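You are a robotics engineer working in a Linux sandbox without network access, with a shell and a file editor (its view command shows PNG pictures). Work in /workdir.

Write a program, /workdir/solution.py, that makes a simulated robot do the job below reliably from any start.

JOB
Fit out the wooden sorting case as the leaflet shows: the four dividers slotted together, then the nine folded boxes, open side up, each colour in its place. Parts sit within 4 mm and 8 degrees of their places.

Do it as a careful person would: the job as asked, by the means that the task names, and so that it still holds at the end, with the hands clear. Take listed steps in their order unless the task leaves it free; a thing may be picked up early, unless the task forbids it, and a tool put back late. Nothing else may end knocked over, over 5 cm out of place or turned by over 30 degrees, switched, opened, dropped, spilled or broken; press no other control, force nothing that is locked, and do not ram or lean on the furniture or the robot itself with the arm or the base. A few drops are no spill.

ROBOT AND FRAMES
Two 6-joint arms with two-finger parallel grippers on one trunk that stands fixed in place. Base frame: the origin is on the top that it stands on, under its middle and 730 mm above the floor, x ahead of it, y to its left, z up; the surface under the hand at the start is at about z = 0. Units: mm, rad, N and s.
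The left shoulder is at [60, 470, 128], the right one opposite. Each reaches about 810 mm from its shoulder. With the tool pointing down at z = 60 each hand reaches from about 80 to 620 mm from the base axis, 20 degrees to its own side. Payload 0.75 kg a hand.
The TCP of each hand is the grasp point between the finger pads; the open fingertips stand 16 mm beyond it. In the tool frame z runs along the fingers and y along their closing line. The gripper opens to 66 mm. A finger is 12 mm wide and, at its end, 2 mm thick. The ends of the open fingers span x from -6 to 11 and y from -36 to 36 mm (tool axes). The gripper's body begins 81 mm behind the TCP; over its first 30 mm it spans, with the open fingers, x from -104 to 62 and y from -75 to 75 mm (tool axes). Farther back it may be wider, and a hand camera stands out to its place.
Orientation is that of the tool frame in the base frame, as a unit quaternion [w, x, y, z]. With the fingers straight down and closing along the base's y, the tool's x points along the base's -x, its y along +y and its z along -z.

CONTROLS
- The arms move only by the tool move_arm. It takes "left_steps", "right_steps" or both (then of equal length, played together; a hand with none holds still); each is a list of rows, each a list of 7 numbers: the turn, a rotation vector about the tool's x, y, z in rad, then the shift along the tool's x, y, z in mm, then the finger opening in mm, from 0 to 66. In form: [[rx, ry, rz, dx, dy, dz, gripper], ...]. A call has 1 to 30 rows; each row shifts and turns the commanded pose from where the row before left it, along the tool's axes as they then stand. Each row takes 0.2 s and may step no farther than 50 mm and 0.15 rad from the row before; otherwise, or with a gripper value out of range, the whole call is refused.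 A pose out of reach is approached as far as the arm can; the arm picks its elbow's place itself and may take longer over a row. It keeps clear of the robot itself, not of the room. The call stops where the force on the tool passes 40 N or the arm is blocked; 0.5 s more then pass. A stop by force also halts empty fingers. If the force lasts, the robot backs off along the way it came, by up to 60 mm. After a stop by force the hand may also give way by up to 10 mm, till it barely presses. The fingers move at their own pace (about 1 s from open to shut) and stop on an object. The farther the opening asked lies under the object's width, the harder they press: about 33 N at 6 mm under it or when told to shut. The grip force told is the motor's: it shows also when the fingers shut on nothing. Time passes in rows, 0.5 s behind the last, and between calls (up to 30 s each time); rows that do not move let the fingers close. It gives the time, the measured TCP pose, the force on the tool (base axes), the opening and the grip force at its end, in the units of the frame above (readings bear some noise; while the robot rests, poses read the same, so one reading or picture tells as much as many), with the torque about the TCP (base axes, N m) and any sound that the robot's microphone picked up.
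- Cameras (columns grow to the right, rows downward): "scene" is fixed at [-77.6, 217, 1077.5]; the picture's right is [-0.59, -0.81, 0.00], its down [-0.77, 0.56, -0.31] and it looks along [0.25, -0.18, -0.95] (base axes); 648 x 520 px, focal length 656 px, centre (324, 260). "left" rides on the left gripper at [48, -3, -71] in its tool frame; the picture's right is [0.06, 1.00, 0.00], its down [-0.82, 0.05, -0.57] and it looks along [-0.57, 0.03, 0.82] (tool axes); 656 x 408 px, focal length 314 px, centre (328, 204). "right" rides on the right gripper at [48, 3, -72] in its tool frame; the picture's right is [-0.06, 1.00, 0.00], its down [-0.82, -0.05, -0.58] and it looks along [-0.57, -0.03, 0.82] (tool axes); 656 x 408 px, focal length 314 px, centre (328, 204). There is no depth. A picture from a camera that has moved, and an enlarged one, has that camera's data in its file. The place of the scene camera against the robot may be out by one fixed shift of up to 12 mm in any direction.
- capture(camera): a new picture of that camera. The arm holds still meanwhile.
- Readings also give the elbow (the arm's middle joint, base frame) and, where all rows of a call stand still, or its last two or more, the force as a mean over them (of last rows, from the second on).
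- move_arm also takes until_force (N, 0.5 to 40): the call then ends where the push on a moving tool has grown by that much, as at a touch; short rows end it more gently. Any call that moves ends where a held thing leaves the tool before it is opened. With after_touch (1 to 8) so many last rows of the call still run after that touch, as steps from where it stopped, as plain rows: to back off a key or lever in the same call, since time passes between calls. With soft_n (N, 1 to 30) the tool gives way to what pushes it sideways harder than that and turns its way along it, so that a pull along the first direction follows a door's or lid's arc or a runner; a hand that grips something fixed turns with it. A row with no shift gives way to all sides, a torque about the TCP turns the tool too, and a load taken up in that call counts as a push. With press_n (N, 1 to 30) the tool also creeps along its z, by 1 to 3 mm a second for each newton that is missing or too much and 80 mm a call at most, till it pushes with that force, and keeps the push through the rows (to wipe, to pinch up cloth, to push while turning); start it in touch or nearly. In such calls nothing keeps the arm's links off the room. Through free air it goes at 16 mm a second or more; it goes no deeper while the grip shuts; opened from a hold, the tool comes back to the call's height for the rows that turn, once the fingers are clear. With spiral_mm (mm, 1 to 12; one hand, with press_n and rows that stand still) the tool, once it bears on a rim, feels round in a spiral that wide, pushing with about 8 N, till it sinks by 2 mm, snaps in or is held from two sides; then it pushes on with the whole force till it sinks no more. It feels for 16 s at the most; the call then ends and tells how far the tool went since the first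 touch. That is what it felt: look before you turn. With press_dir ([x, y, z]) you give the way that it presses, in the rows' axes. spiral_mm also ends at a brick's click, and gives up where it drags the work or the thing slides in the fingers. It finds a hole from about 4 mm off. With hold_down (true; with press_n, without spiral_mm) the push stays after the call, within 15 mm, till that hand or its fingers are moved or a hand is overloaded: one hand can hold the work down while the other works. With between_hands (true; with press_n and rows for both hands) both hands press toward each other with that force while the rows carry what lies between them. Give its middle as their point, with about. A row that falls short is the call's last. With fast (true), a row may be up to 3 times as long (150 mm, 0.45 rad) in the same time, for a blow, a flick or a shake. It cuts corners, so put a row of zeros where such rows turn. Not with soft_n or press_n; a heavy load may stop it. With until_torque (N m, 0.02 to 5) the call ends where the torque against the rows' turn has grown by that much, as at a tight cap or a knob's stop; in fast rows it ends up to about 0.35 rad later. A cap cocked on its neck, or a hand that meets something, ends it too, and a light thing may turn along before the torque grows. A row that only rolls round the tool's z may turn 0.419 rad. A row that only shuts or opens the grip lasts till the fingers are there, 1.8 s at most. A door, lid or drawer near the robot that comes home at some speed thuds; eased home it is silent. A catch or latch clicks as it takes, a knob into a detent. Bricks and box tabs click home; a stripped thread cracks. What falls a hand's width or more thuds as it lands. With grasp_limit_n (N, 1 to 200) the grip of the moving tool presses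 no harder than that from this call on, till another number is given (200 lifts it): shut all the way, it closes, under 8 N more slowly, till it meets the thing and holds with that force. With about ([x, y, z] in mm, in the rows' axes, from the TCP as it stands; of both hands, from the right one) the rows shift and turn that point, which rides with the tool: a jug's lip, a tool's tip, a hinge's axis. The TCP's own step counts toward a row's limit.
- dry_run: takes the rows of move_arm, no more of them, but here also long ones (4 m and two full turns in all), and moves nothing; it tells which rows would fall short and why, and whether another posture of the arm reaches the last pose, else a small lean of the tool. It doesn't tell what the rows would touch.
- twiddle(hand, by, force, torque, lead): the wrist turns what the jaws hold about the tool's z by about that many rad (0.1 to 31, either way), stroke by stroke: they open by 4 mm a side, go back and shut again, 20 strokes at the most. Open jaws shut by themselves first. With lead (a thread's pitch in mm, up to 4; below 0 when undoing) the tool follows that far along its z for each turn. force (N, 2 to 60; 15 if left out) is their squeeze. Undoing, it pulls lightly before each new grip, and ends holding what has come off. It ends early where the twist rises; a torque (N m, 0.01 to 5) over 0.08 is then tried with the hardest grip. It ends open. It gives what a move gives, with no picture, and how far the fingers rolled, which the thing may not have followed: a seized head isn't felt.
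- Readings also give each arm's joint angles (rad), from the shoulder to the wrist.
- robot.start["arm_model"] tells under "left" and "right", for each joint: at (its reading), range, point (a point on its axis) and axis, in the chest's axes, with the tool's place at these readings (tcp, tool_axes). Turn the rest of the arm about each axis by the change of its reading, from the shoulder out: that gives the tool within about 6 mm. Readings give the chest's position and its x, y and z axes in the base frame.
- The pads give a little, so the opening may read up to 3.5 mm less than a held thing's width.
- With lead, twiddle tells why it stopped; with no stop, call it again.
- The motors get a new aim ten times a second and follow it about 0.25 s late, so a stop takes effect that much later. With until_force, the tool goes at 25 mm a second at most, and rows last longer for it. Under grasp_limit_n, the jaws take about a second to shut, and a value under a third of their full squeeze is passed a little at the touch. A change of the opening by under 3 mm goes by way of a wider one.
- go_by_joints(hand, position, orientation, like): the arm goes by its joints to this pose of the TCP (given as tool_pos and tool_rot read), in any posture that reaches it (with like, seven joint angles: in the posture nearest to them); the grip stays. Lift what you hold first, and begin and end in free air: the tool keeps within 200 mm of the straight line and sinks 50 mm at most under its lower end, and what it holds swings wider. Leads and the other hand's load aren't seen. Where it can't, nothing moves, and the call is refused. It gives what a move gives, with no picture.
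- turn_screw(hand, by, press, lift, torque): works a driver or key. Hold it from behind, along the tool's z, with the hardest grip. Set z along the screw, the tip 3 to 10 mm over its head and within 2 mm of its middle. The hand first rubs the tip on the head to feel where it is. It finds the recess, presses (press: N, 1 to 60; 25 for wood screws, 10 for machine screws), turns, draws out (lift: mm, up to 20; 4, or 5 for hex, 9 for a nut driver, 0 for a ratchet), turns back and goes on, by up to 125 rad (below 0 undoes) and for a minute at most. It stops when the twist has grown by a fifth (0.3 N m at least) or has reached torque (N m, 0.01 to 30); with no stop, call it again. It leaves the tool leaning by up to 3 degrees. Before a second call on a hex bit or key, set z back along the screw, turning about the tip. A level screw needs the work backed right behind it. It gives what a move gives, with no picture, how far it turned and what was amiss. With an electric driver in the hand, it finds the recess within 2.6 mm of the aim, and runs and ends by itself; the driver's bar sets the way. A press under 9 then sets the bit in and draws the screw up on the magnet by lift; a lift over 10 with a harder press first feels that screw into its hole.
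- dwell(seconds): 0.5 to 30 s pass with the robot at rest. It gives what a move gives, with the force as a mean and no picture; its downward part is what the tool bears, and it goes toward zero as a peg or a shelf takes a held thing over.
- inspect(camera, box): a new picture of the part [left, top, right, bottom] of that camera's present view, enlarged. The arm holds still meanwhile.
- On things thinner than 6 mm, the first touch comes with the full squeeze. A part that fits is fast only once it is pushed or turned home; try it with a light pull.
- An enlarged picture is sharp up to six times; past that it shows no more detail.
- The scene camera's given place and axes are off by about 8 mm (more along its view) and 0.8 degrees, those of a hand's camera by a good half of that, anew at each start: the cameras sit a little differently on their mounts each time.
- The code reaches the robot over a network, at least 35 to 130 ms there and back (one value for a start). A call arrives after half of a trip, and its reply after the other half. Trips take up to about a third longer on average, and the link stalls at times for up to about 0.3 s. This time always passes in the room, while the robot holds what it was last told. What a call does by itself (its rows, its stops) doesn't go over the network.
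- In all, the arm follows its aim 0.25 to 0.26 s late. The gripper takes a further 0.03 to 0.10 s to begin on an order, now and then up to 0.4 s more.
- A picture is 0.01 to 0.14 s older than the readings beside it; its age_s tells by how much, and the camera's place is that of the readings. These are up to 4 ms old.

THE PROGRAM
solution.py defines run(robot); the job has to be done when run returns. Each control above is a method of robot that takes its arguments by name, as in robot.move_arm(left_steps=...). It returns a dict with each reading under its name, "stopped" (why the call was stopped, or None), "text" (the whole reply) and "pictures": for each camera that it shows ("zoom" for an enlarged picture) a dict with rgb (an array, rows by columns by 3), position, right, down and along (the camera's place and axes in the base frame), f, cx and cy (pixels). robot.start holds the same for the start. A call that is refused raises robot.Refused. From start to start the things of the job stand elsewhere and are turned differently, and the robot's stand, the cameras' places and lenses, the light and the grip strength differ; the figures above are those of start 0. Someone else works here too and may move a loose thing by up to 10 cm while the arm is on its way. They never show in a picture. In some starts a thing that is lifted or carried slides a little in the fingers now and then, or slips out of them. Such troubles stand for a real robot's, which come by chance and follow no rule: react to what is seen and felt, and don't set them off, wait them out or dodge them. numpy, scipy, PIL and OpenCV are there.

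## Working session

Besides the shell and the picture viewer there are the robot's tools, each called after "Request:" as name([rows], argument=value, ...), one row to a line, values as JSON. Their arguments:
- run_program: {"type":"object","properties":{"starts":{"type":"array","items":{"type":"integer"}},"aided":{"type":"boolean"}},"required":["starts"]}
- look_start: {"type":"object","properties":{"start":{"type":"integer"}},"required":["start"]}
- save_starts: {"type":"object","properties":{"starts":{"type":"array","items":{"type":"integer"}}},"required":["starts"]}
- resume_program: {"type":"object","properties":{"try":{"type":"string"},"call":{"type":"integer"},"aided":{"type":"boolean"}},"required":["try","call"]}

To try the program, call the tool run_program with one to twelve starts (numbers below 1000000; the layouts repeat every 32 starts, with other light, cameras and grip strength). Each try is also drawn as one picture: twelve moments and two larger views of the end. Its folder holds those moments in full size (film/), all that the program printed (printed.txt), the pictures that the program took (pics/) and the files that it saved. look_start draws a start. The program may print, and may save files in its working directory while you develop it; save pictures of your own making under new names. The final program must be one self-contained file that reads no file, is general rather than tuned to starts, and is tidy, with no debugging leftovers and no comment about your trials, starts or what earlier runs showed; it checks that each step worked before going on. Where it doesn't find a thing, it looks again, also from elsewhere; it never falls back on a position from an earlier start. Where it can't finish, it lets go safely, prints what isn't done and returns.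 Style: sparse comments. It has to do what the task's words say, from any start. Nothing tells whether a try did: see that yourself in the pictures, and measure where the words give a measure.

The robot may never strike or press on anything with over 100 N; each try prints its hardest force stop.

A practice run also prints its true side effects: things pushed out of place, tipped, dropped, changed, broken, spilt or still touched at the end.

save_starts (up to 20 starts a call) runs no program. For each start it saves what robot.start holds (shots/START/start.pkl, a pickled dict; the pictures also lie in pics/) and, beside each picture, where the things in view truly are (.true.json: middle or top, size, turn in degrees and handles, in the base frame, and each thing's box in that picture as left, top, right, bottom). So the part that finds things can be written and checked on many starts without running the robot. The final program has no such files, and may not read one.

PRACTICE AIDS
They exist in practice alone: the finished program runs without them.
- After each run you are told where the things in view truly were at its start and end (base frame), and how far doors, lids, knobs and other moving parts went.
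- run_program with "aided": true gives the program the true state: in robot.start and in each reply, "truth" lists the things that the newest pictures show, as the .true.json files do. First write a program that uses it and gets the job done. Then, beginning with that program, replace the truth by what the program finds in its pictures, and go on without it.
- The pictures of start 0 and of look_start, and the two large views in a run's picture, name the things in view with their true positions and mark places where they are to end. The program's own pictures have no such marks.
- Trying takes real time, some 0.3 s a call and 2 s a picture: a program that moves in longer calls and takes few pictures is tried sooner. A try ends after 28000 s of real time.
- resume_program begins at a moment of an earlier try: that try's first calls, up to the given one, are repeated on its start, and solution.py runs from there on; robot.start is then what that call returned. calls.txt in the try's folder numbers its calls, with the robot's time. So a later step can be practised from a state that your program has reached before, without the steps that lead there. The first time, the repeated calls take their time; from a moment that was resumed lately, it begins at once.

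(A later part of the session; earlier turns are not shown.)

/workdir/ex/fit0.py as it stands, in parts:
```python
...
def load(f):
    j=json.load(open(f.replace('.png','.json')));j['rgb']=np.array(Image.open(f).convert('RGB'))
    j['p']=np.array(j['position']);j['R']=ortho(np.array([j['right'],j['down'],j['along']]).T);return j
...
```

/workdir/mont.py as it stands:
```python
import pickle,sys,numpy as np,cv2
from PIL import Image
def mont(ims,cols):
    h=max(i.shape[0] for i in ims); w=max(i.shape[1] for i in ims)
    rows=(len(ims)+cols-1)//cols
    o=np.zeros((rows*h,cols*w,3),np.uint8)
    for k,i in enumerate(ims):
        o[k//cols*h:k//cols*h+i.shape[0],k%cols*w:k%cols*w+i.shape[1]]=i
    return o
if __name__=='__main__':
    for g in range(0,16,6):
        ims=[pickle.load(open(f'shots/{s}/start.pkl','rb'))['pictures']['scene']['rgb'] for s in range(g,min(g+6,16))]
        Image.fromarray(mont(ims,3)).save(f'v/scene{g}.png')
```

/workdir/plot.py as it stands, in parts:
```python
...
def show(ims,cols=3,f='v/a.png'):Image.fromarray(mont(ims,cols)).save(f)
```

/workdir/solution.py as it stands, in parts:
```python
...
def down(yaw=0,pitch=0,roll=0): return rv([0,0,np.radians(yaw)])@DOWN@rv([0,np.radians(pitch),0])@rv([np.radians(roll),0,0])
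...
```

View /workdir/v/a.png

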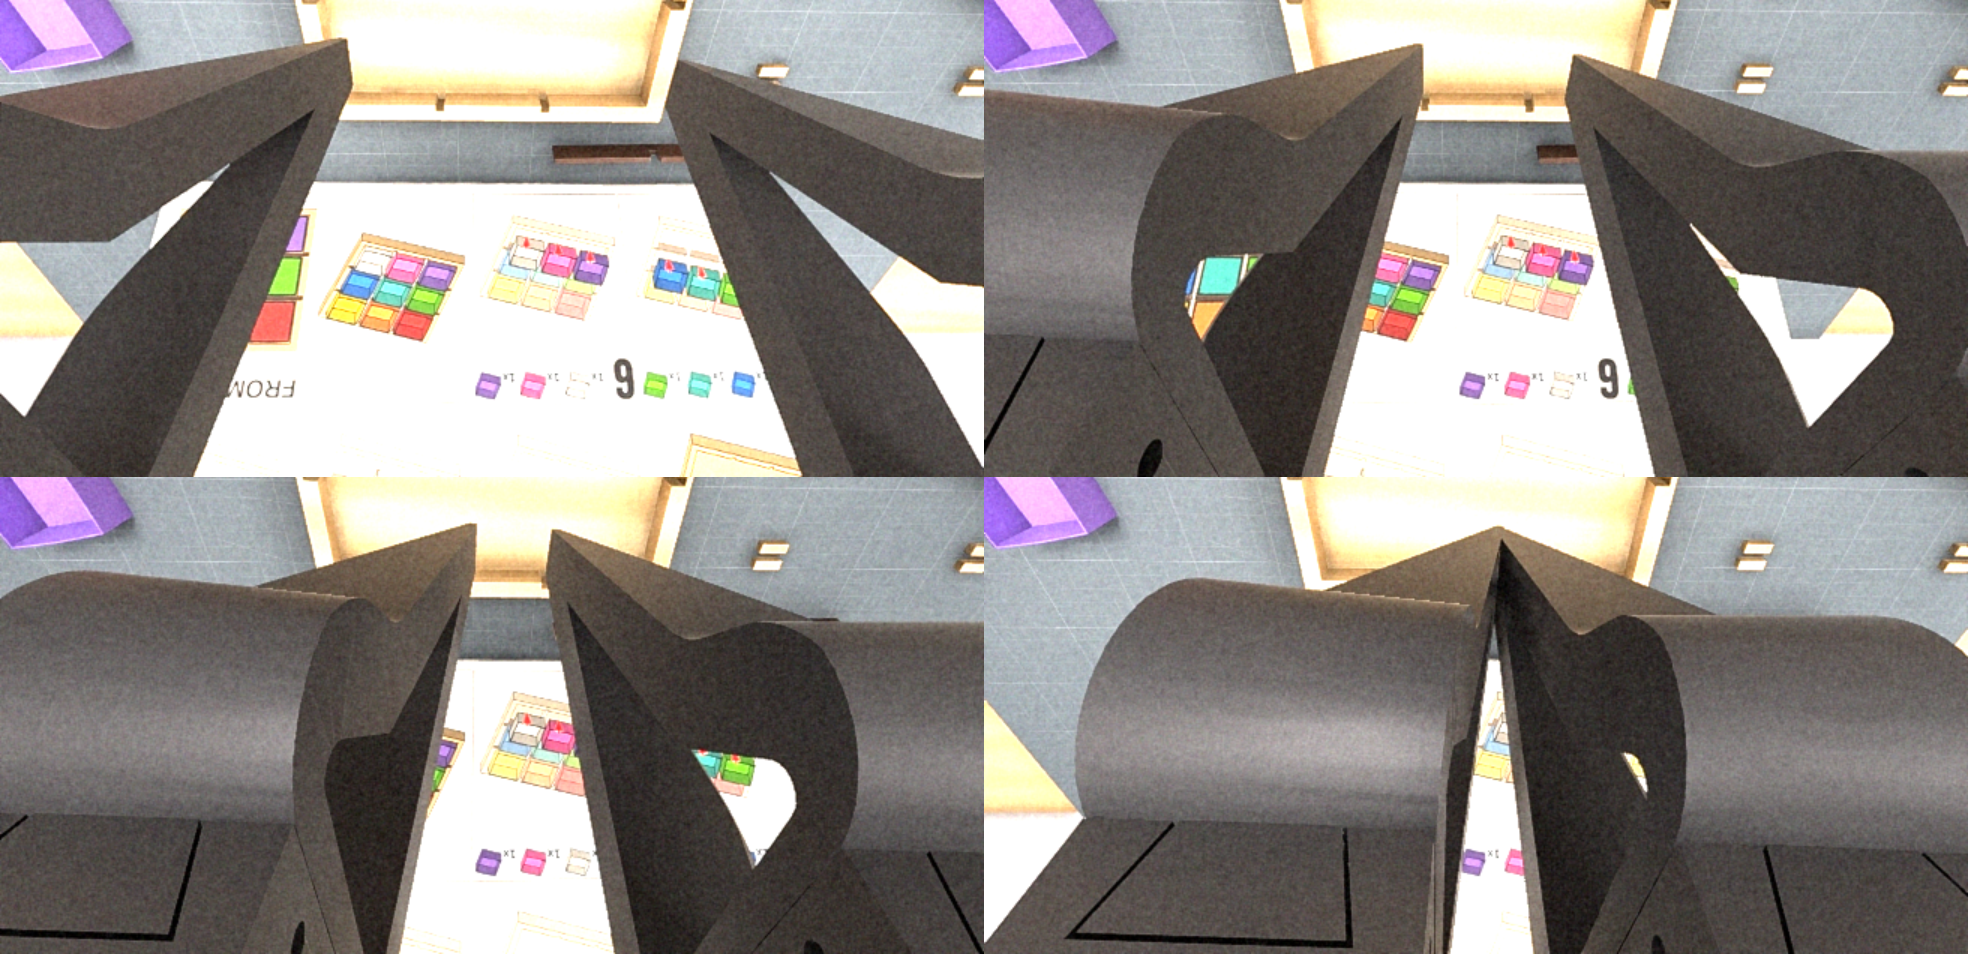

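```bash
cd /workdir; cat > ex/col.py <<'E'
import sys;sys.path.insert(0,'ex');sys.path.insert(0,'.')
from fit0 import *
from plot import *
S={}
for s in range(32):
    st=pickle.load(open(f'shots/{s}/start.pkl','rb'))
    for cam in('scene','left','right'):
        im=st['pictures'][cam]['rgb'].astype(float)
        for t in json.load(open(f'shots/{s}/pics/000_{cam}.true.json'))['things']:
            l,tp,r,b=t['box']
            if 'cell' in t['name'] and r-l>12 and b-tp>12:
                w,h=r-l,b-tp;c=np.median(im[tp+h//3:b-h//3,l+w//3:r-w//3].reshape(-1,3),0)
                if c.max()>90:S.setdefault(t['name'].split()[0],[]).append(c)
            if 'wooden' in t['name'] and cam=='scene':
                w,h=r-l,b-tp;c=np.percentile(im[tp+h//3:b-h//3,l+w//3:r-w//3].reshape(-1,3),70,axis=0)
                if c.max()>120:S.setdefault('wood',[]).append(c)
            if 'board' in t['name']:
                px=im[tp:b,l:r].reshape(-1,3);m=(px[:,2]>px[:,0]+2)&(px[:,1]>px[:,0])&(px[:,2]<px[:,0]+35)&(px[:,1]>55)&(px[:,1]<150)
                if m.sum()>3000:S.setdefault('mat',[]).append(np.median(px[m],0))
o=np.full((800,1000,3),255,np.uint8)
for k,v in S.items():
    v=np.array(v);hsv=cv2.cvtColor((v[None]/255).astype(np.float32),cv2.COLOR_RGB2HSV)[0]
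    h=hsv[:,0];h=np.where(h>345,h-360,h)
    print(k,len(v),np.median(v,0),'h',np.percentile(h,[3,10,50,90,97]).round(),'s',np.percentile(hsv[:,1],[3,10,50,90,97]),'v',np.percentile(hsv[:,2],[3,50,97]))
ims=[]
for s in range(1,13):
    st=pickle.load(open(f'shots/{s}/start.pkl','rb'));ims.append(st['pictures']['left' if s%2 else 'right']['rgb'])
show(ims)
E
python3 ex/col.py
```

```text
Traceback (most recent call last):
  File "/workdir/ex/col.py", line 10, in <module>
    l,tp,r,b=t['box']
             ~^^^^^^^
KeyError: 'box'
```

View /workdir/v/a.png

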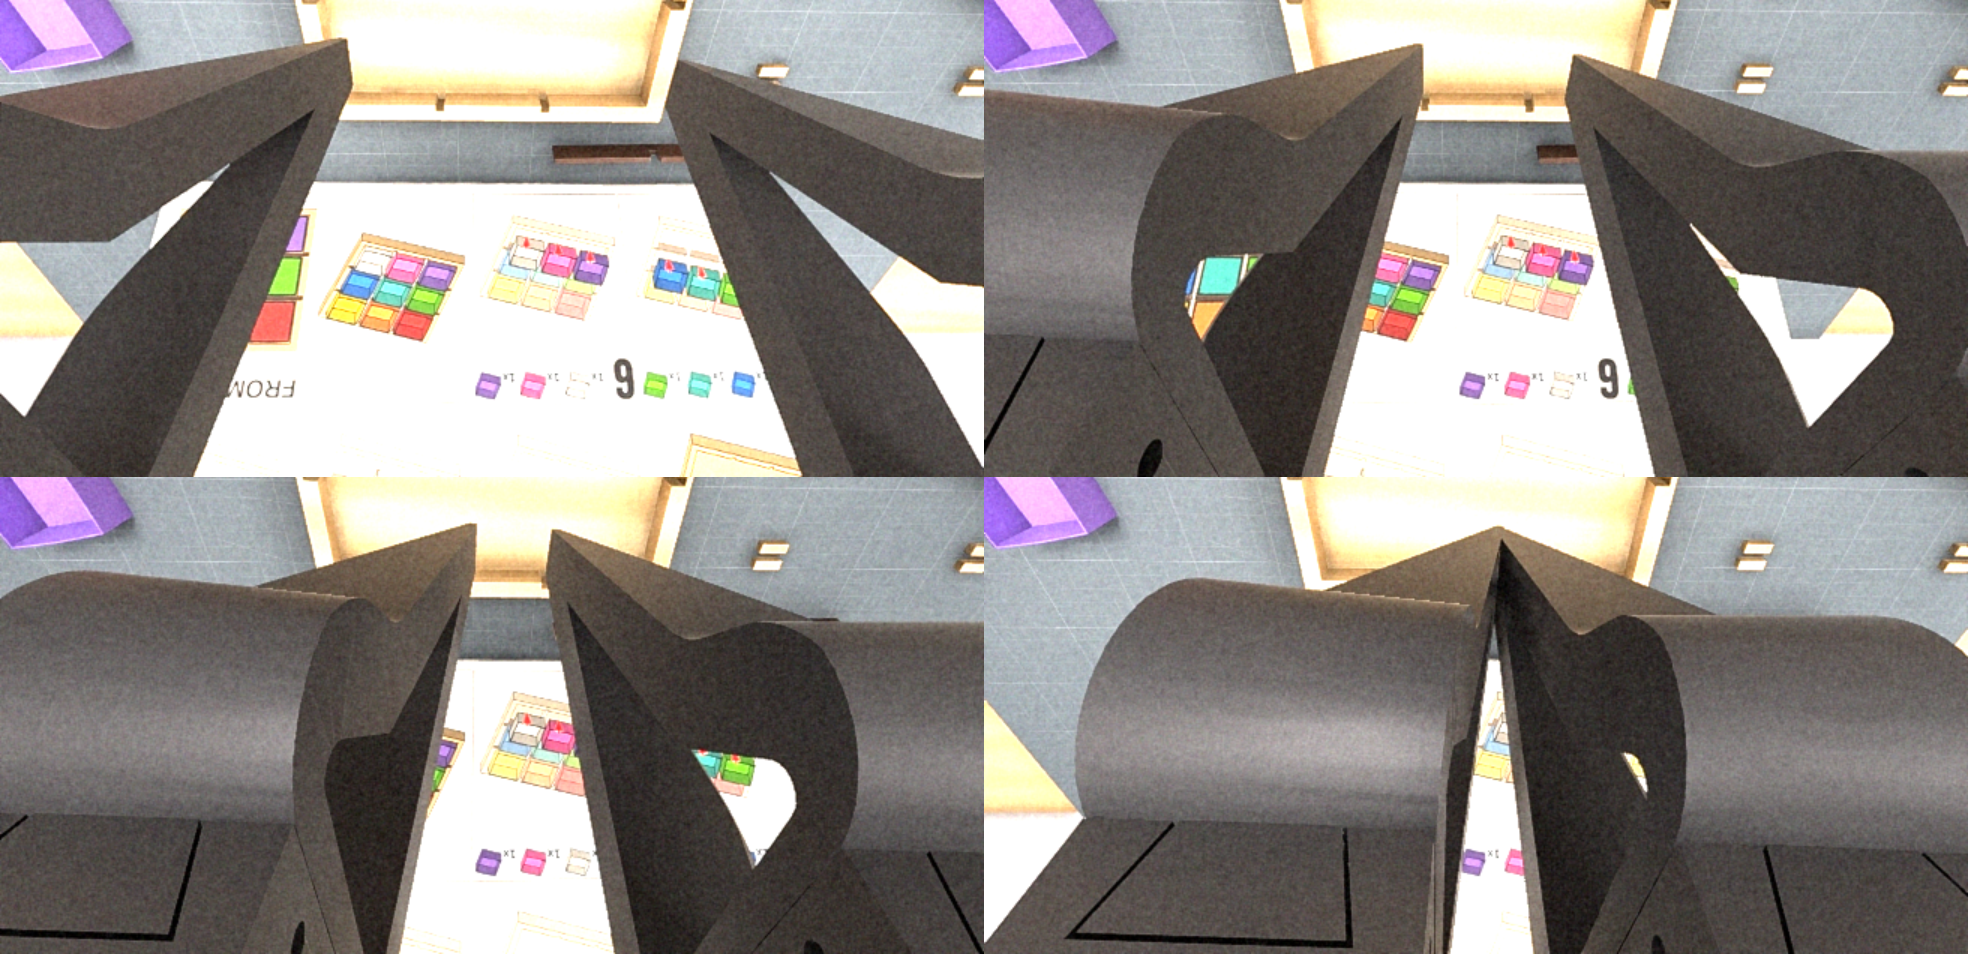

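```bash
cd /workdir; mkdir -p src; cat > src/10_geom.py <<'E'
"""Fits out the rainbow sorting case: two dark dividers, two white ones, then nine boxes, row by row.

The arms are first calibrated on the case. Every part is then found by its colour and measured by
fitting its edges in the hand cameras' pictures. Units: mm and rad, in the base frame.
"""
import itertools

import cv2
import numpy as np
from scipy.spatial.transform import Rotation

UP = np.array([0.0, 0.0, 1.0])
DOWN = np.diag([-1.0, 1.0, -1.0])
DEG = np.pi / 180


class Trouble(Exception):
    """A step did not work."""


# ---------------------------------------------------------------- poses

def rot(v):
    return cv2.Rodrigues(np.asarray(v, float))[0]


def rotvec(R):
    return Rotation.from_matrix(R).as_rotvec()


def rot_x(a):
    c, s = np.cos(a), np.sin(a)
    return np.array([[1, 0, 0], [0, c, -s], [0, s, c]])


def rot_y(a):
    c, s = np.cos(a), np.sin(a)
    return np.array([[c, 0, s], [0, 1, 0], [-s, 0, c]])


def rot_z(a):
    c, s = np.cos(a), np.sin(a)
    return np.array([[c, -s, 0], [s, c, 0], [0, 0, 1]])


def norm(v):
    return np.linalg.norm(v, axis=-1)


def unit(v):
    v = np.asarray(v, float)
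    return v / np.maximum(norm(v), 1e-12)[..., None]


def wrap(a, period=2 * np.pi):
    return (a + period / 2) % period - period / 2


def ramp(x, low, high):
    return np.clip((x - low) / (high - low), 0, 1)


class Pose:
    def __init__(self, p=(0, 0, 0), R=np.eye(3)):
        self.p, self.R = np.array(p, float), np.array(R, float)

    def __matmul__(self, other):
        if isinstance(other, Pose):
            return Pose(self.p + self.R @ other.p, self.R @ other.R)
        return np.asarray(other, float) @ self.R.T + self.p

    def inv(self):
        return Pose(-self.p @ self.R, self.R.T)

    def shifted(self, d):
        return Pose(self.p + d, self.R)

    def raised(self, height):
        return self.shifted(UP * height)

    def nudged(self, twist):
        return Pose(self.p + twist[:3], rot(twist[3:]) @ self.R)

    def minus(self, other):
        return np.r_[self.p - other.p, rotvec(self.R @ other.R.T)]

    @property
    def yaw(self):
        return np.arctan2(self.R[1, 0], self.R[0, 0])


def level(x, y, z, yaw):
    return Pose((x, y, z), rot_z(yaw))


def corners(solid):
    return np.array(list(itertools.product(*np.transpose(solid))), float)


def lattice(solid, step):
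    return np.array(list(itertools.product(*(np.linspace(a, b, int(np.ceil((b - a) / step)) + 1)
                                             for a, b in np.transpose(solid)))))


def gaps(points, solids):
    """Signed distance of each point from the nearest of some axis-aligned solids."""
    d = np.abs(points[:, None] - solids.mean(1)) - (solids[:, 1] - solids[:, 0]) / 2
    return (norm(np.maximum(d, 0)) + np.minimum(d.max(2), 0)).min(1)


def entries(origin, rays, solids, shrink=0.0):
    """How far along each ray it first enters one of some axis-aligned solids (inf if never)."""
    rays = np.where(np.abs(rays) < 1e-9, 1e-9, rays)[:, None]
    a, b = (solids[:, 0] + shrink - origin) / rays, (solids[:, 1] - shrink - origin) / rays
    near, far = np.minimum(a, b).max(2), np.maximum(a, b).min(2)
    return np.where((near < far) & (far > 0), near, np.inf).min(1)
E
cat > src/20_shapes.py <<'E'


# ---------------------------------------------------------------- the things and their shapes

LAYOUT = (("red", "orange", "yellow"), ("green", "teal", "blue"), ("purple", "pink", "white"))
MAT_TOP = 9.0
CASE_HALF, CASE_INNER, CASE_RIM, CASE_FLOOR = 100.0, 90.0, 22.0, 6.0
GROOVE_AT, GROOVE_WIDTH = 30.67, 5.3
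GROOVE_DEPTH = {"dark": 7.0, "white": 4.0}
STRIP_LENGTH = {"dark": 193.0, "white": 187.0}
STRIP_THICK, STRIP_HIGH = 4.0, 16.0
BOX_WIDE, BOX_HIGH = 53.0, 27.0
LEAFLET_WIDE, LEAFLET_LONG, LEAFLET_SLOPE = 420.0, 300.0, 62 * DEG


class Shape:
    """Edges to look for and solids that block the view, in a thing's own frame."""

    def __init__(self, colour, edges, solids):
        self.colour = colour
        self.edges, self.solids = np.array(edges, float), np.array(solids, float)
        self.bounds = np.array([self.solids[:, 0].min(0), self.solids[:, 1].max(0)])


class Thing:
    def __init__(self, name, shape, pose=None):
        self.name, self.shape, self.pose = name, shape, pose

    def at(self, pose):
        return Thing(self.name, self.shape, pose)

    def gaps(self, points):
        return gaps(self.pose.inv() @ points, self.shape.solids)

    def outline(self, step=12):
        return self.pose @ lattice(self.shape.bounds, step)


def chain(points):
    return list(zip(points, points[1:]))


def four_sides(side):
    """Turns the edges and solids that side(k) gives for the +x side to each side k of a square."""
    edges, solids = [], []
    for k in range(4):
        R = rot_z(k * np.pi / 2)
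        its_edges, its_solids = side(k)
        edges += [np.array(e) @ R.T for e in its_edges]
        solids += [np.sort(np.array(s) @ R.T, axis=0) for s in its_solids]
    return edges, solids


def case_shape():
    """The deep grooves lie on the x axis' ends; the origin is under the middle."""
    o, i, top = CASE_HALF, CASE_INNER, CASE_RIM
    cuts = [g + s * GROOVE_WIDTH / 2 for g in (-GROOVE_AT, GROOVE_AT) for s in (-1, 1)]

    def side(k):
        back = i + GROOVE_DEPTH["white" if k % 2 else "dark"]
        rim = [(i, -i)]
        for a, b in (cuts[:2], cuts[2:]):
            rim += [(i, a), (back, a), (back, b), (i, b)]
        edges = chain([(x, y, top) for x, y in rim + [(i, i)]])
        edges += chain([(o, -o, top), (o, o, top), (o, o, 0), (o, -o, 0)])
        spans = zip([-i] + cuts[1::2], cuts[::2] + [i])
        return edges, [((back, -o, 0), (o, o, top)), ((i, i, 0), (o, o, top))] + \
            [((i, a, 0), (o, b, top)) for a, b in spans]

    edges, solids = four_sides(side)
    return Shape("wood", edges, solids + [((-o, -o, 0), (o, o, CASE_FLOOR))])


def strip_shape(colour):
    """A divider along x about its middle, z up as it is to stand: dark notches up, white ones down."""
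    end, t, h, w = STRIP_LENGTH[colour] / 2, STRIP_THICK / 2, STRIP_HIGH / 2, GROOVE_WIDTH / 2
    notch = h if colour == "dark" else -h
    rim = [(-end, -notch), (-end, notch)]
    for g in (-GROOVE_AT, GROOVE_AT):
        rim += [(g - w - 1.5, notch), (g - w, notch * 0.8), (g - w, 0), (g + w, 0), (g + w, notch * 0.8),
                (g + w + 1.5, notch)]
    rim += [(end, notch), (end, -notch), (-end, -notch)]
    edges = [e for y in (-t, t) for e in chain([(x, y, z) for x, z in rim])]
    edges += [((x, -t, z), (x, t, z)) for x in (-end, end) for z in (-h, h)]
    cuts = [-end, -GROOVE_AT - w, -GROOVE_AT + w, GROOVE_AT - w, GROOVE_AT + w, end]
    solids = [((a, -t, -h), (b, t, h)) for a, b in zip(cuts[::2], cuts[1::2])]
    return Shape(colour, edges, solids + [((-end, -t, min(0, -notch)), (end, t, max(0, -notch)))])


def box_shape(colour):
    """An open box about its middle, the open side toward +z."""
    o, i, h = BOX_WIDE / 2, BOX_WIDE / 2 - 0.8, BOX_HIGH / 2
    edges, solids = four_sides(lambda k: (chain([(o, -o, h), (o, o, h), (o, o, -h), (o, -o, -h)]),
                                          [((i, -o, -h), (o, o, h))]))
    return Shape(colour, edges, solids + [((-o, -o, -h), (o, o, 1 - h))])


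def mat_shape():
    x, y = 267.5, 355.0
    ring = [(-x, -y), (x, -y), (x, y), (-x, y), (-x, -y)]
    edges = [e for z in (0, MAT_TOP) for e in chain([(a, b, z) for a, b in ring])]
    return Shape("mat", edges, [((-x, -y, 0), (x, y, MAT_TOP))])


def leaflet_shape():
    """The sheet, with x up its slope from the middle of its lower edge."""
    x, y = LEAFLET_LONG, LEAFLET_WIDE / 2
    return Shape("white", chain([(x, -y, 0), (0, -y, 0), (0, y, 0), (x, y, 0)]), [((0, -y, -2), (x, y, 0))])
E
cat > src/30_arm.py <<'E'


# ---------------------------------------------------------------- the arms

UPPER_ARM, FOREARM, HAND = np.array([59.55, 0.0, 300.0]), 300.0, 199.7
JOINT_RANGE = np.array([[-2.6, 2.6], [-1.2, 1.19], [0.33, 2.8], [-1.7, 1.7], [0.2, 2.12], [-2.95, 2.95]])
CAMERA_MOUNT = {"left": Pose((47.6, -2.65, -71.0), rot(np.array([-28.08, -26.42, 83.62]) * DEG)),
                "right": Pose((47.45, 3.0, -70.9), rot(np.array([-26.86, -28.49, 90.2]) * DEG))}
OPEN = 66.0
FINGERTIP = np.array([3.0, 0.0, 16.0])
# Convex pieces of the +y finger when shut, and the rest of the hand, in the tool frame.
FINGER_PIECES = (np.array([(x, y, 16.8) for x in (-2.2, 8.4) for y in (0, 2.4)] +
                          [(x, y, -42) for x in (-20, 22) for y in (4.5, 25)]),
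                 np.array([(x, y, z) for x, z in ((-22, -42), (22, -40), (33, -52), (33, -68), (-24, -81), (24, -81))
                           for y in (5.5, 28)]))
HAND_SOLIDS = np.array([((-28, -75, -111), (32, 75, -81)), ((-104, -32, -160), (0, 32, -85)),
                        ((34, -14, -95), (62, 14, -58)), ((-32, -32, -225), (32, 32, -111))], float)
HAND_POINTS = np.vstack([lattice(s, 40) for s in HAND_SOLIDS])
BACK_OFF = np.array([0.02, -0.05, -0.03, 0.03, 0.03, 0.03])


def finger_pieces(width):
    return [(piece + (0, width / 2, 0)) * (1, s, 1) for s in (-1, 1) for piece in FINGER_PIECES]


def finger_points(width):
    tip, root = FINGER_PIECES[0][:4], FINGER_PIECES[0][4:]
    points = np.vstack([tip + (root - tip) * s for s in (0, 0.1, 0.2, 0.35, 0.5, 0.75)] + [FINGER_PIECES[1]])
    return np.vstack([(points + (0, width / 2, 0)) * (1, s, 1) for s in (-1, 1)])


class Arm:
    """One arm. Poses are true ones: the joints' readings plus the offsets found by calibration."""

    def __init__(self, robot, side):
        model = robot.start["arm_model"][side]
        self.robot, self.side = robot, side
        self.shoulder = np.round(np.add(robot.start["chest position"], model["point"][1]))
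        turn = np.sign(model["axis"][0][2])
        self.signs = np.array([turn, 1, 1, turn, 1, turn])
        self.offsets, self.mount = np.zeros(6), CAMERA_MOUNT[side]
        self.lag = np.array([0.002, 0.005, 0.0, 0.003, 0.004, 0.002])
        self.read(robot.start)
        self.aim, self.aim_known = self.q.copy(), False
        self.grip = OPEN
        self.held, self.hold = None, None

    def links(self, q):
        """The joints' points and axes, and the tool's pose."""
        base = rot_z(q[0])
        upper = base @ rot_y(q[1])
        fore = upper @ rot_y(q[2])
        rolled = fore @ rot_z(q[3])
        R = rolled @ rot_y(q[4]) @ rot_z(q[5])
        elbow = self.shoulder + upper @ UPPER_ARM
        wrist = elbow + fore[:, 2] * FOREARM
        return (np.array([self.shoulder, self.shoulder, elbow, wrist, wrist, wrist]),
                np.array([UP, base[:, 1], base[:, 1], fore[:, 2], rolled[:, 1], R[:, 2]]),
                Pose(wrist + R[:, 2] * HAND, R))

    def tool(self, q):
        return self.links(q)[2]

    def jacobian(self, q, point):
        points, axes, _ = self.links(q)
        return np.vstack([np.cross(axes, point - points).T, axes.T])

    def solve(self, pose):
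        w = pose.p - pose.R[:, 2] * HAND - self.shoulder
        upper, slant = norm(UPPER_ARM), np.arctan2(UPPER_ARM[0], UPPER_ARM[2])
        bend = np.arccos(np.clip((w @ w - upper ** 2 - FOREARM ** 2) / (2 * upper * FOREARM), -1, 1))
        q1, q3 = np.arctan2(w[1], w[0]), bend + slant
        q2 = (np.arctan2(np.hypot(w[0], w[1]), w[2]) - slant
              - np.arctan2(FOREARM * np.sin(bend), upper + FOREARM * np.cos(bend)))
        M = (rot_z(q1) @ rot_y(q2 + q3)).T @ pose.R
        return np.array([q1, q2, q3, np.arctan2(M[1, 2], M[0, 2]), np.arccos(np.clip(M[2, 2], -1, 1)),
                         np.arctan2(M[2, 1], -M[2, 0])])

    def joints_for(self, pose):
        """The readings at which the tool is truly at this pose, or None if it is out of reach."""
        q = self.solve(pose) - self.offsets
        return q if np.all((q > JOINT_RANGE[:, 0]) & (q < JOINT_RANGE[:, 1])) else None

    @property
    def pose(self):
        return self.tool(self.q + self.offsets)

    def read(self, reply):
        """Blends the rounded joint angles with the rounded tool pose."""
        q = np.array(reply[self.side + "_joint angles"])[[0, 1, 3, 4, 5, 6]] * self.signs
        w, x, y, z = reply[self.side + "_tool_rot"]
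        told = Pose(reply[self.side + "_tool_pos"], Rotation.from_quat([x, y, z, w]).as_matrix())
        tool = self.tool(q)
        weight = 1 / np.array([0.12, 0.12, 0.12, 7e-4, 7e-4, 7e-4])
        A = np.vstack([self.jacobian(q, tool.p) * weight[:, None], np.eye(6) / 6e-4])
        self.q = q + np.linalg.lstsq(A, np.r_[told.minus(tool) * weight, np.zeros(6)], rcond=None)[0]
        self.width = reply[self.side + "_width"]
        if getattr(self, "held", None):
            self.held.pose = self.pose @ self.hold

    def resync(self):
        """Makes the commanded pose known again; for free air only."""
        pose = self.tool(self.q - self.lag)
        x, y, z, w = Rotation.from_matrix(pose.R).as_quat()
        like = np.insert(self.q * self.signs, 2, 0)
        try:
            reply = self.robot.go_by_joints(hand=self.side, position=pose.p.tolist(),
                                            orientation=[float(v) for v in (w, x, y, z)], like=like.tolist())
        except self.robot.Refused:
            return
        self.aim, self.aim_known = self.q - self.lag, not reply["stopped"]
        self.read(reply)

    def play(self, aims, **options):
        """Runs through joint aims, a row or more each; tells why it stopped early, if it did."""
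        rows, pose, last = [], self.tool(self.aim), self.aim
        for aim in aims:
            step = self.tool(aim).minus(pose)
            count = int(max(norm(step[:3]) / 44, norm(step[3:]) / 0.135, np.abs(aim - last).max() / 0.2)) + 1
            for k in range(count):
                following = self.tool(last + (aim - last) * (k + 1) / count)
                row = pose.inv() @ following
                rows.append([*rotvec(row.R).tolist(), *row.p.tolist(), float(self.grip)])
                pose = following
            last = aim
        self.aim = last
        for first in range(0, len(rows), 30):
            try:
                reply = self.robot.move_arm(**{self.side + "_steps": rows[first:first + 30]}, **options)
            except self.robot.Refused as refusal:
                self.aim, self.aim_known = self.q - self.lag, False
                return str(refusal)
            self.read(reply)
            if reply["stopped"]:
                self.aim, self.aim_known = self.q - self.lag, False
                return reply["stopped"]
        if np.abs(self.q - self.aim).max() > 0.09:
            self.aim, self.aim_known = self.q - self.lag, False
            return "fell short"
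        return None

    def set_grip(self, width, **options):
        self.grip = width
        return self.play([self.aim], **options)

    def line(self, start, goal, step):
        """Joint readings along a straight line of the tool, or None if a part is out of reach."""
        twist = goal.minus(start)
        count = int(max(norm(twist[:3]) / step, norm(twist[3:]) / 0.12)) + 1
        path = [self.joints_for(start.nudged(twist * (k + 1) / count)) for k in range(count)]
        if any(q is None for q in path) or np.abs(np.diff([self.solve(start)] + path, axis=0)).max() > 0.7:
            return None
        return path

    def body(self, q, width, hand_only=False):
        """Points on the fingers, the hand and the forearm."""
        joints, _, tool = self.links(q + self.offsets)
        points = [tool @ finger_points(width), tool @ HAND_POINTS]
        if not hand_only:
            axis = joints[2] + np.linspace(0, 1, 8)[:, None] * (joints[3] - joints[2])
            points += [axis + d for d in 35 * np.vstack([np.eye(3), -np.eye(3)])]
        return np.vstack(points)
E
cat > src/40_view.py <<'E'


# ---------------------------------------------------------------- pictures

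HAND_LENS, HAND_PICTURE = (313.9, 328.0, 204.0), (408, 656)


def clip_near(points, near=4.0):
    """The vertices of a convex piece (camera frame) once all behind the near plane is cut off."""
    front, back = points[points[:, 2] >= near], points[points[:, 2] < near]
    cuts = [a + (b - a) * (a[2] - near) / (a[2] - b[2]) for a in front for b in back]
    return np.vstack([front] + cuts)


class Camera:
    """A pinhole camera with a mask of what the robot's own parts leave free."""

    def __init__(self, pose, lens, size):
        self.pose, self.f, self.centre, self.size = pose, lens[0], np.array(lens[1:]), size
        self.free = np.ones(size, np.uint8)

    def project(self, points):
        d = (points - self.pose.p) @ self.pose.R
        return self.centre + self.f * d[..., :2] / np.maximum(d[..., 2:], 1e-3), d[..., 2]

    def rays(self, uv):
        return np.concatenate([(uv - self.centre) / self.f, np.ones_like(uv[..., :1])], -1) @ self.pose.R.T

    def on_plane(self, uv, z):
        rays = self.rays(np.asarray(uv, float))
        return self.pose.p + rays * ((z - self.pose.p[2]) / np.minimum(rays[..., 2:], -1e-3))

    def cover(self, piece, margin=0):
        """The pixels of a convex piece."""
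        mask = np.zeros(self.size, np.uint8)
        d = clip_near((piece - self.pose.p) @ self.pose.R)
        if len(d):
            uv = np.clip(self.centre + self.f * d[:, :2] / d[:, 2:], -3e4, 3e4)
            hull = cv2.convexHull(np.round(uv - 0.5).astype(np.int32))
            cv2.fillConvexPoly(mask, hull, 1)
            if margin:
                cv2.polylines(mask, [hull], True, 1, 2 * int(margin))
        return mask

    def hide(self, pieces, margin):
        for piece in pieces:
            self.free &= 1 - self.cover(piece, margin)

    def sees(self, points, blockers=()):
        uv, depth = self.project(points)
        seen = (depth > 15) & np.all((uv > 2) & (uv < np.array(self.size[::-1]) - 2), axis=1)
        seen[seen] = self.free[uv[seen, 1].astype(int), uv[seen, 0].astype(int)] > 0
        for thing in blockers:
            local = thing.pose.inv()
            origin = local @ self.pose.p
            rays = local @ points[seen] - origin
            near = entries(origin, rays, thing.shape.bounds[None]) < 1
            if near.any():
                near[near] = entries(origin, rays[near], thing.shape.solids, 0.25) < 1
                seen[seen] = ~near
        return seen


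def told_pose(picture):
    u, _, vt = np.linalg.svd(np.column_stack([picture["right"], picture["down"], picture["along"]]))
    return Pose(picture["position"], u @ vt)
E
cat > build.py <<'E'
import sys,glob
fs=sorted(glob.glob('src/[0-9]*.py'))
if len(sys.argv)>1 and sys.argv[1].isdigit(): fs=[f for f in fs if int(f[4:6])<=int(sys.argv[1])];sys.argv.pop(1)
open('solution.py','w').write(''.join(open(f).read() for f in fs+sys.argv[1:]))
open('lib.py','w').write(''.join(open(f).read() for f in sorted(glob.glob('src/[0-9]*.py'))))
E
python3 build.py; cat > ex/t1.py <<'E'
import sys;sys.path.insert(0,'.');sys.path.insert(0,'ex')
from lib import *
import pickle,glob
from fit0 import load
from plot import *
np.set_printoptions(precision=2,suppress=True,linewidth=200)
D,cp,cR=pickle.load(open('ex/cal006b.pkl','rb'))
M=Pose(cp+[-5.35,-3.03,-2.53],rot(np.radians([.34,-.24,.21]))@cR)
fs=sorted(glob.glob('runs/006_start0/pics/*left.png'))[1:]
ims=[]
for f,w in zip(fs,[66.1,50,30.1,15,0,65.5]):
    c=Camera(M,HAND_LENS,HAND_PICTURE);c.hide(finger_pieces(w),0)
    im=np.clip(load(f)['rgb']*1.8,0,255).astype(np.uint8)
    cv2.drawContours(im,cv2.findContours(1-c.free,cv2.RETR_LIST,cv2.CHAIN_APPROX_NONE)[0],-1,(255,0,0),1);ims.append(im)
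show(ims)
# survey poses
class Rb: start=pickle.load(open('shots/0/start.pkl','rb'))
G=lattice(((20,-540,15),(540,620,15)),25)
cam=Camera(M,HAND_LENS,HAND_PICTURE);cam.pose=CAMERA_MOUNT['left'];cam.hide(finger_pieces(66),20)
A=Arm(Rb,'left');print(A.q,A.solve(A.pose),A.pose.p)
C=[]
for x in range(120,360,30):
  for y in range(90,520,40):
    for z in (380,440):
      for yaw in range(0,360,30):
        for t in (0,12,24):
            R=rot_z(yaw*DEG)@DOWN@rot_y((35-t)*DEG);p=Pose(np.array([x,y,z])-R@CAMERA_MOUNT['left'].p,R);q=A.joints_for(p)
            if q is None or abs(q[3])>1.2 or abs(q[5])>2.6 or q[4]>2 or q[4]<.5 or q[2]<.6:continue
            b=A.body(q,66)
            if b[:,0].max()>470 or np.hypot(b[:,0],b[:,1]).min()<90:continue
            cam.pose=p@CAMERA_MOUNT['left'];d=unit(G-cam.pose.p)
            C.append((q,cam.sees(G)*ramp(-d[:,2],.68,.8),x,y,z,yaw,t))
W=(G[:,1]>-40)*1.;V=np.array([c[1] for c in C]);print(len(C))
sel=[]
for it in range(12):
    if len(sel)==3: sel.pop(0)
    cov=np.max([V[i] for i in sel]+[0*W],0);sel.append(int((np.maximum(V,cov)@W).argmax()))
print((np.max([V[i] for i in sel],0)@W)/W.sum())
for i in sel:print(C[i][0],C[i][2:])
E
python3 ex/t1.py
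```

```text
[-0.72  0.16  1.39  0.    1.61 -0.71] [-0.72  0.16  1.39  0.    1.61 -0.71] [364.19 203.87 220.72]
2354
0.9993680452890923
[-1.32  0.19  1.02  0.6   1.73  1.98] (270, 90, 440, 180, 0)
[-0.94 -0.33  1.61  0.62  1.75  1.82] (300, 330, 440, 210, 0)
[ 0.4  -0.81  1.9  -0.48  1.65 -2.36] (240, 450, 440, 150, 0)
```

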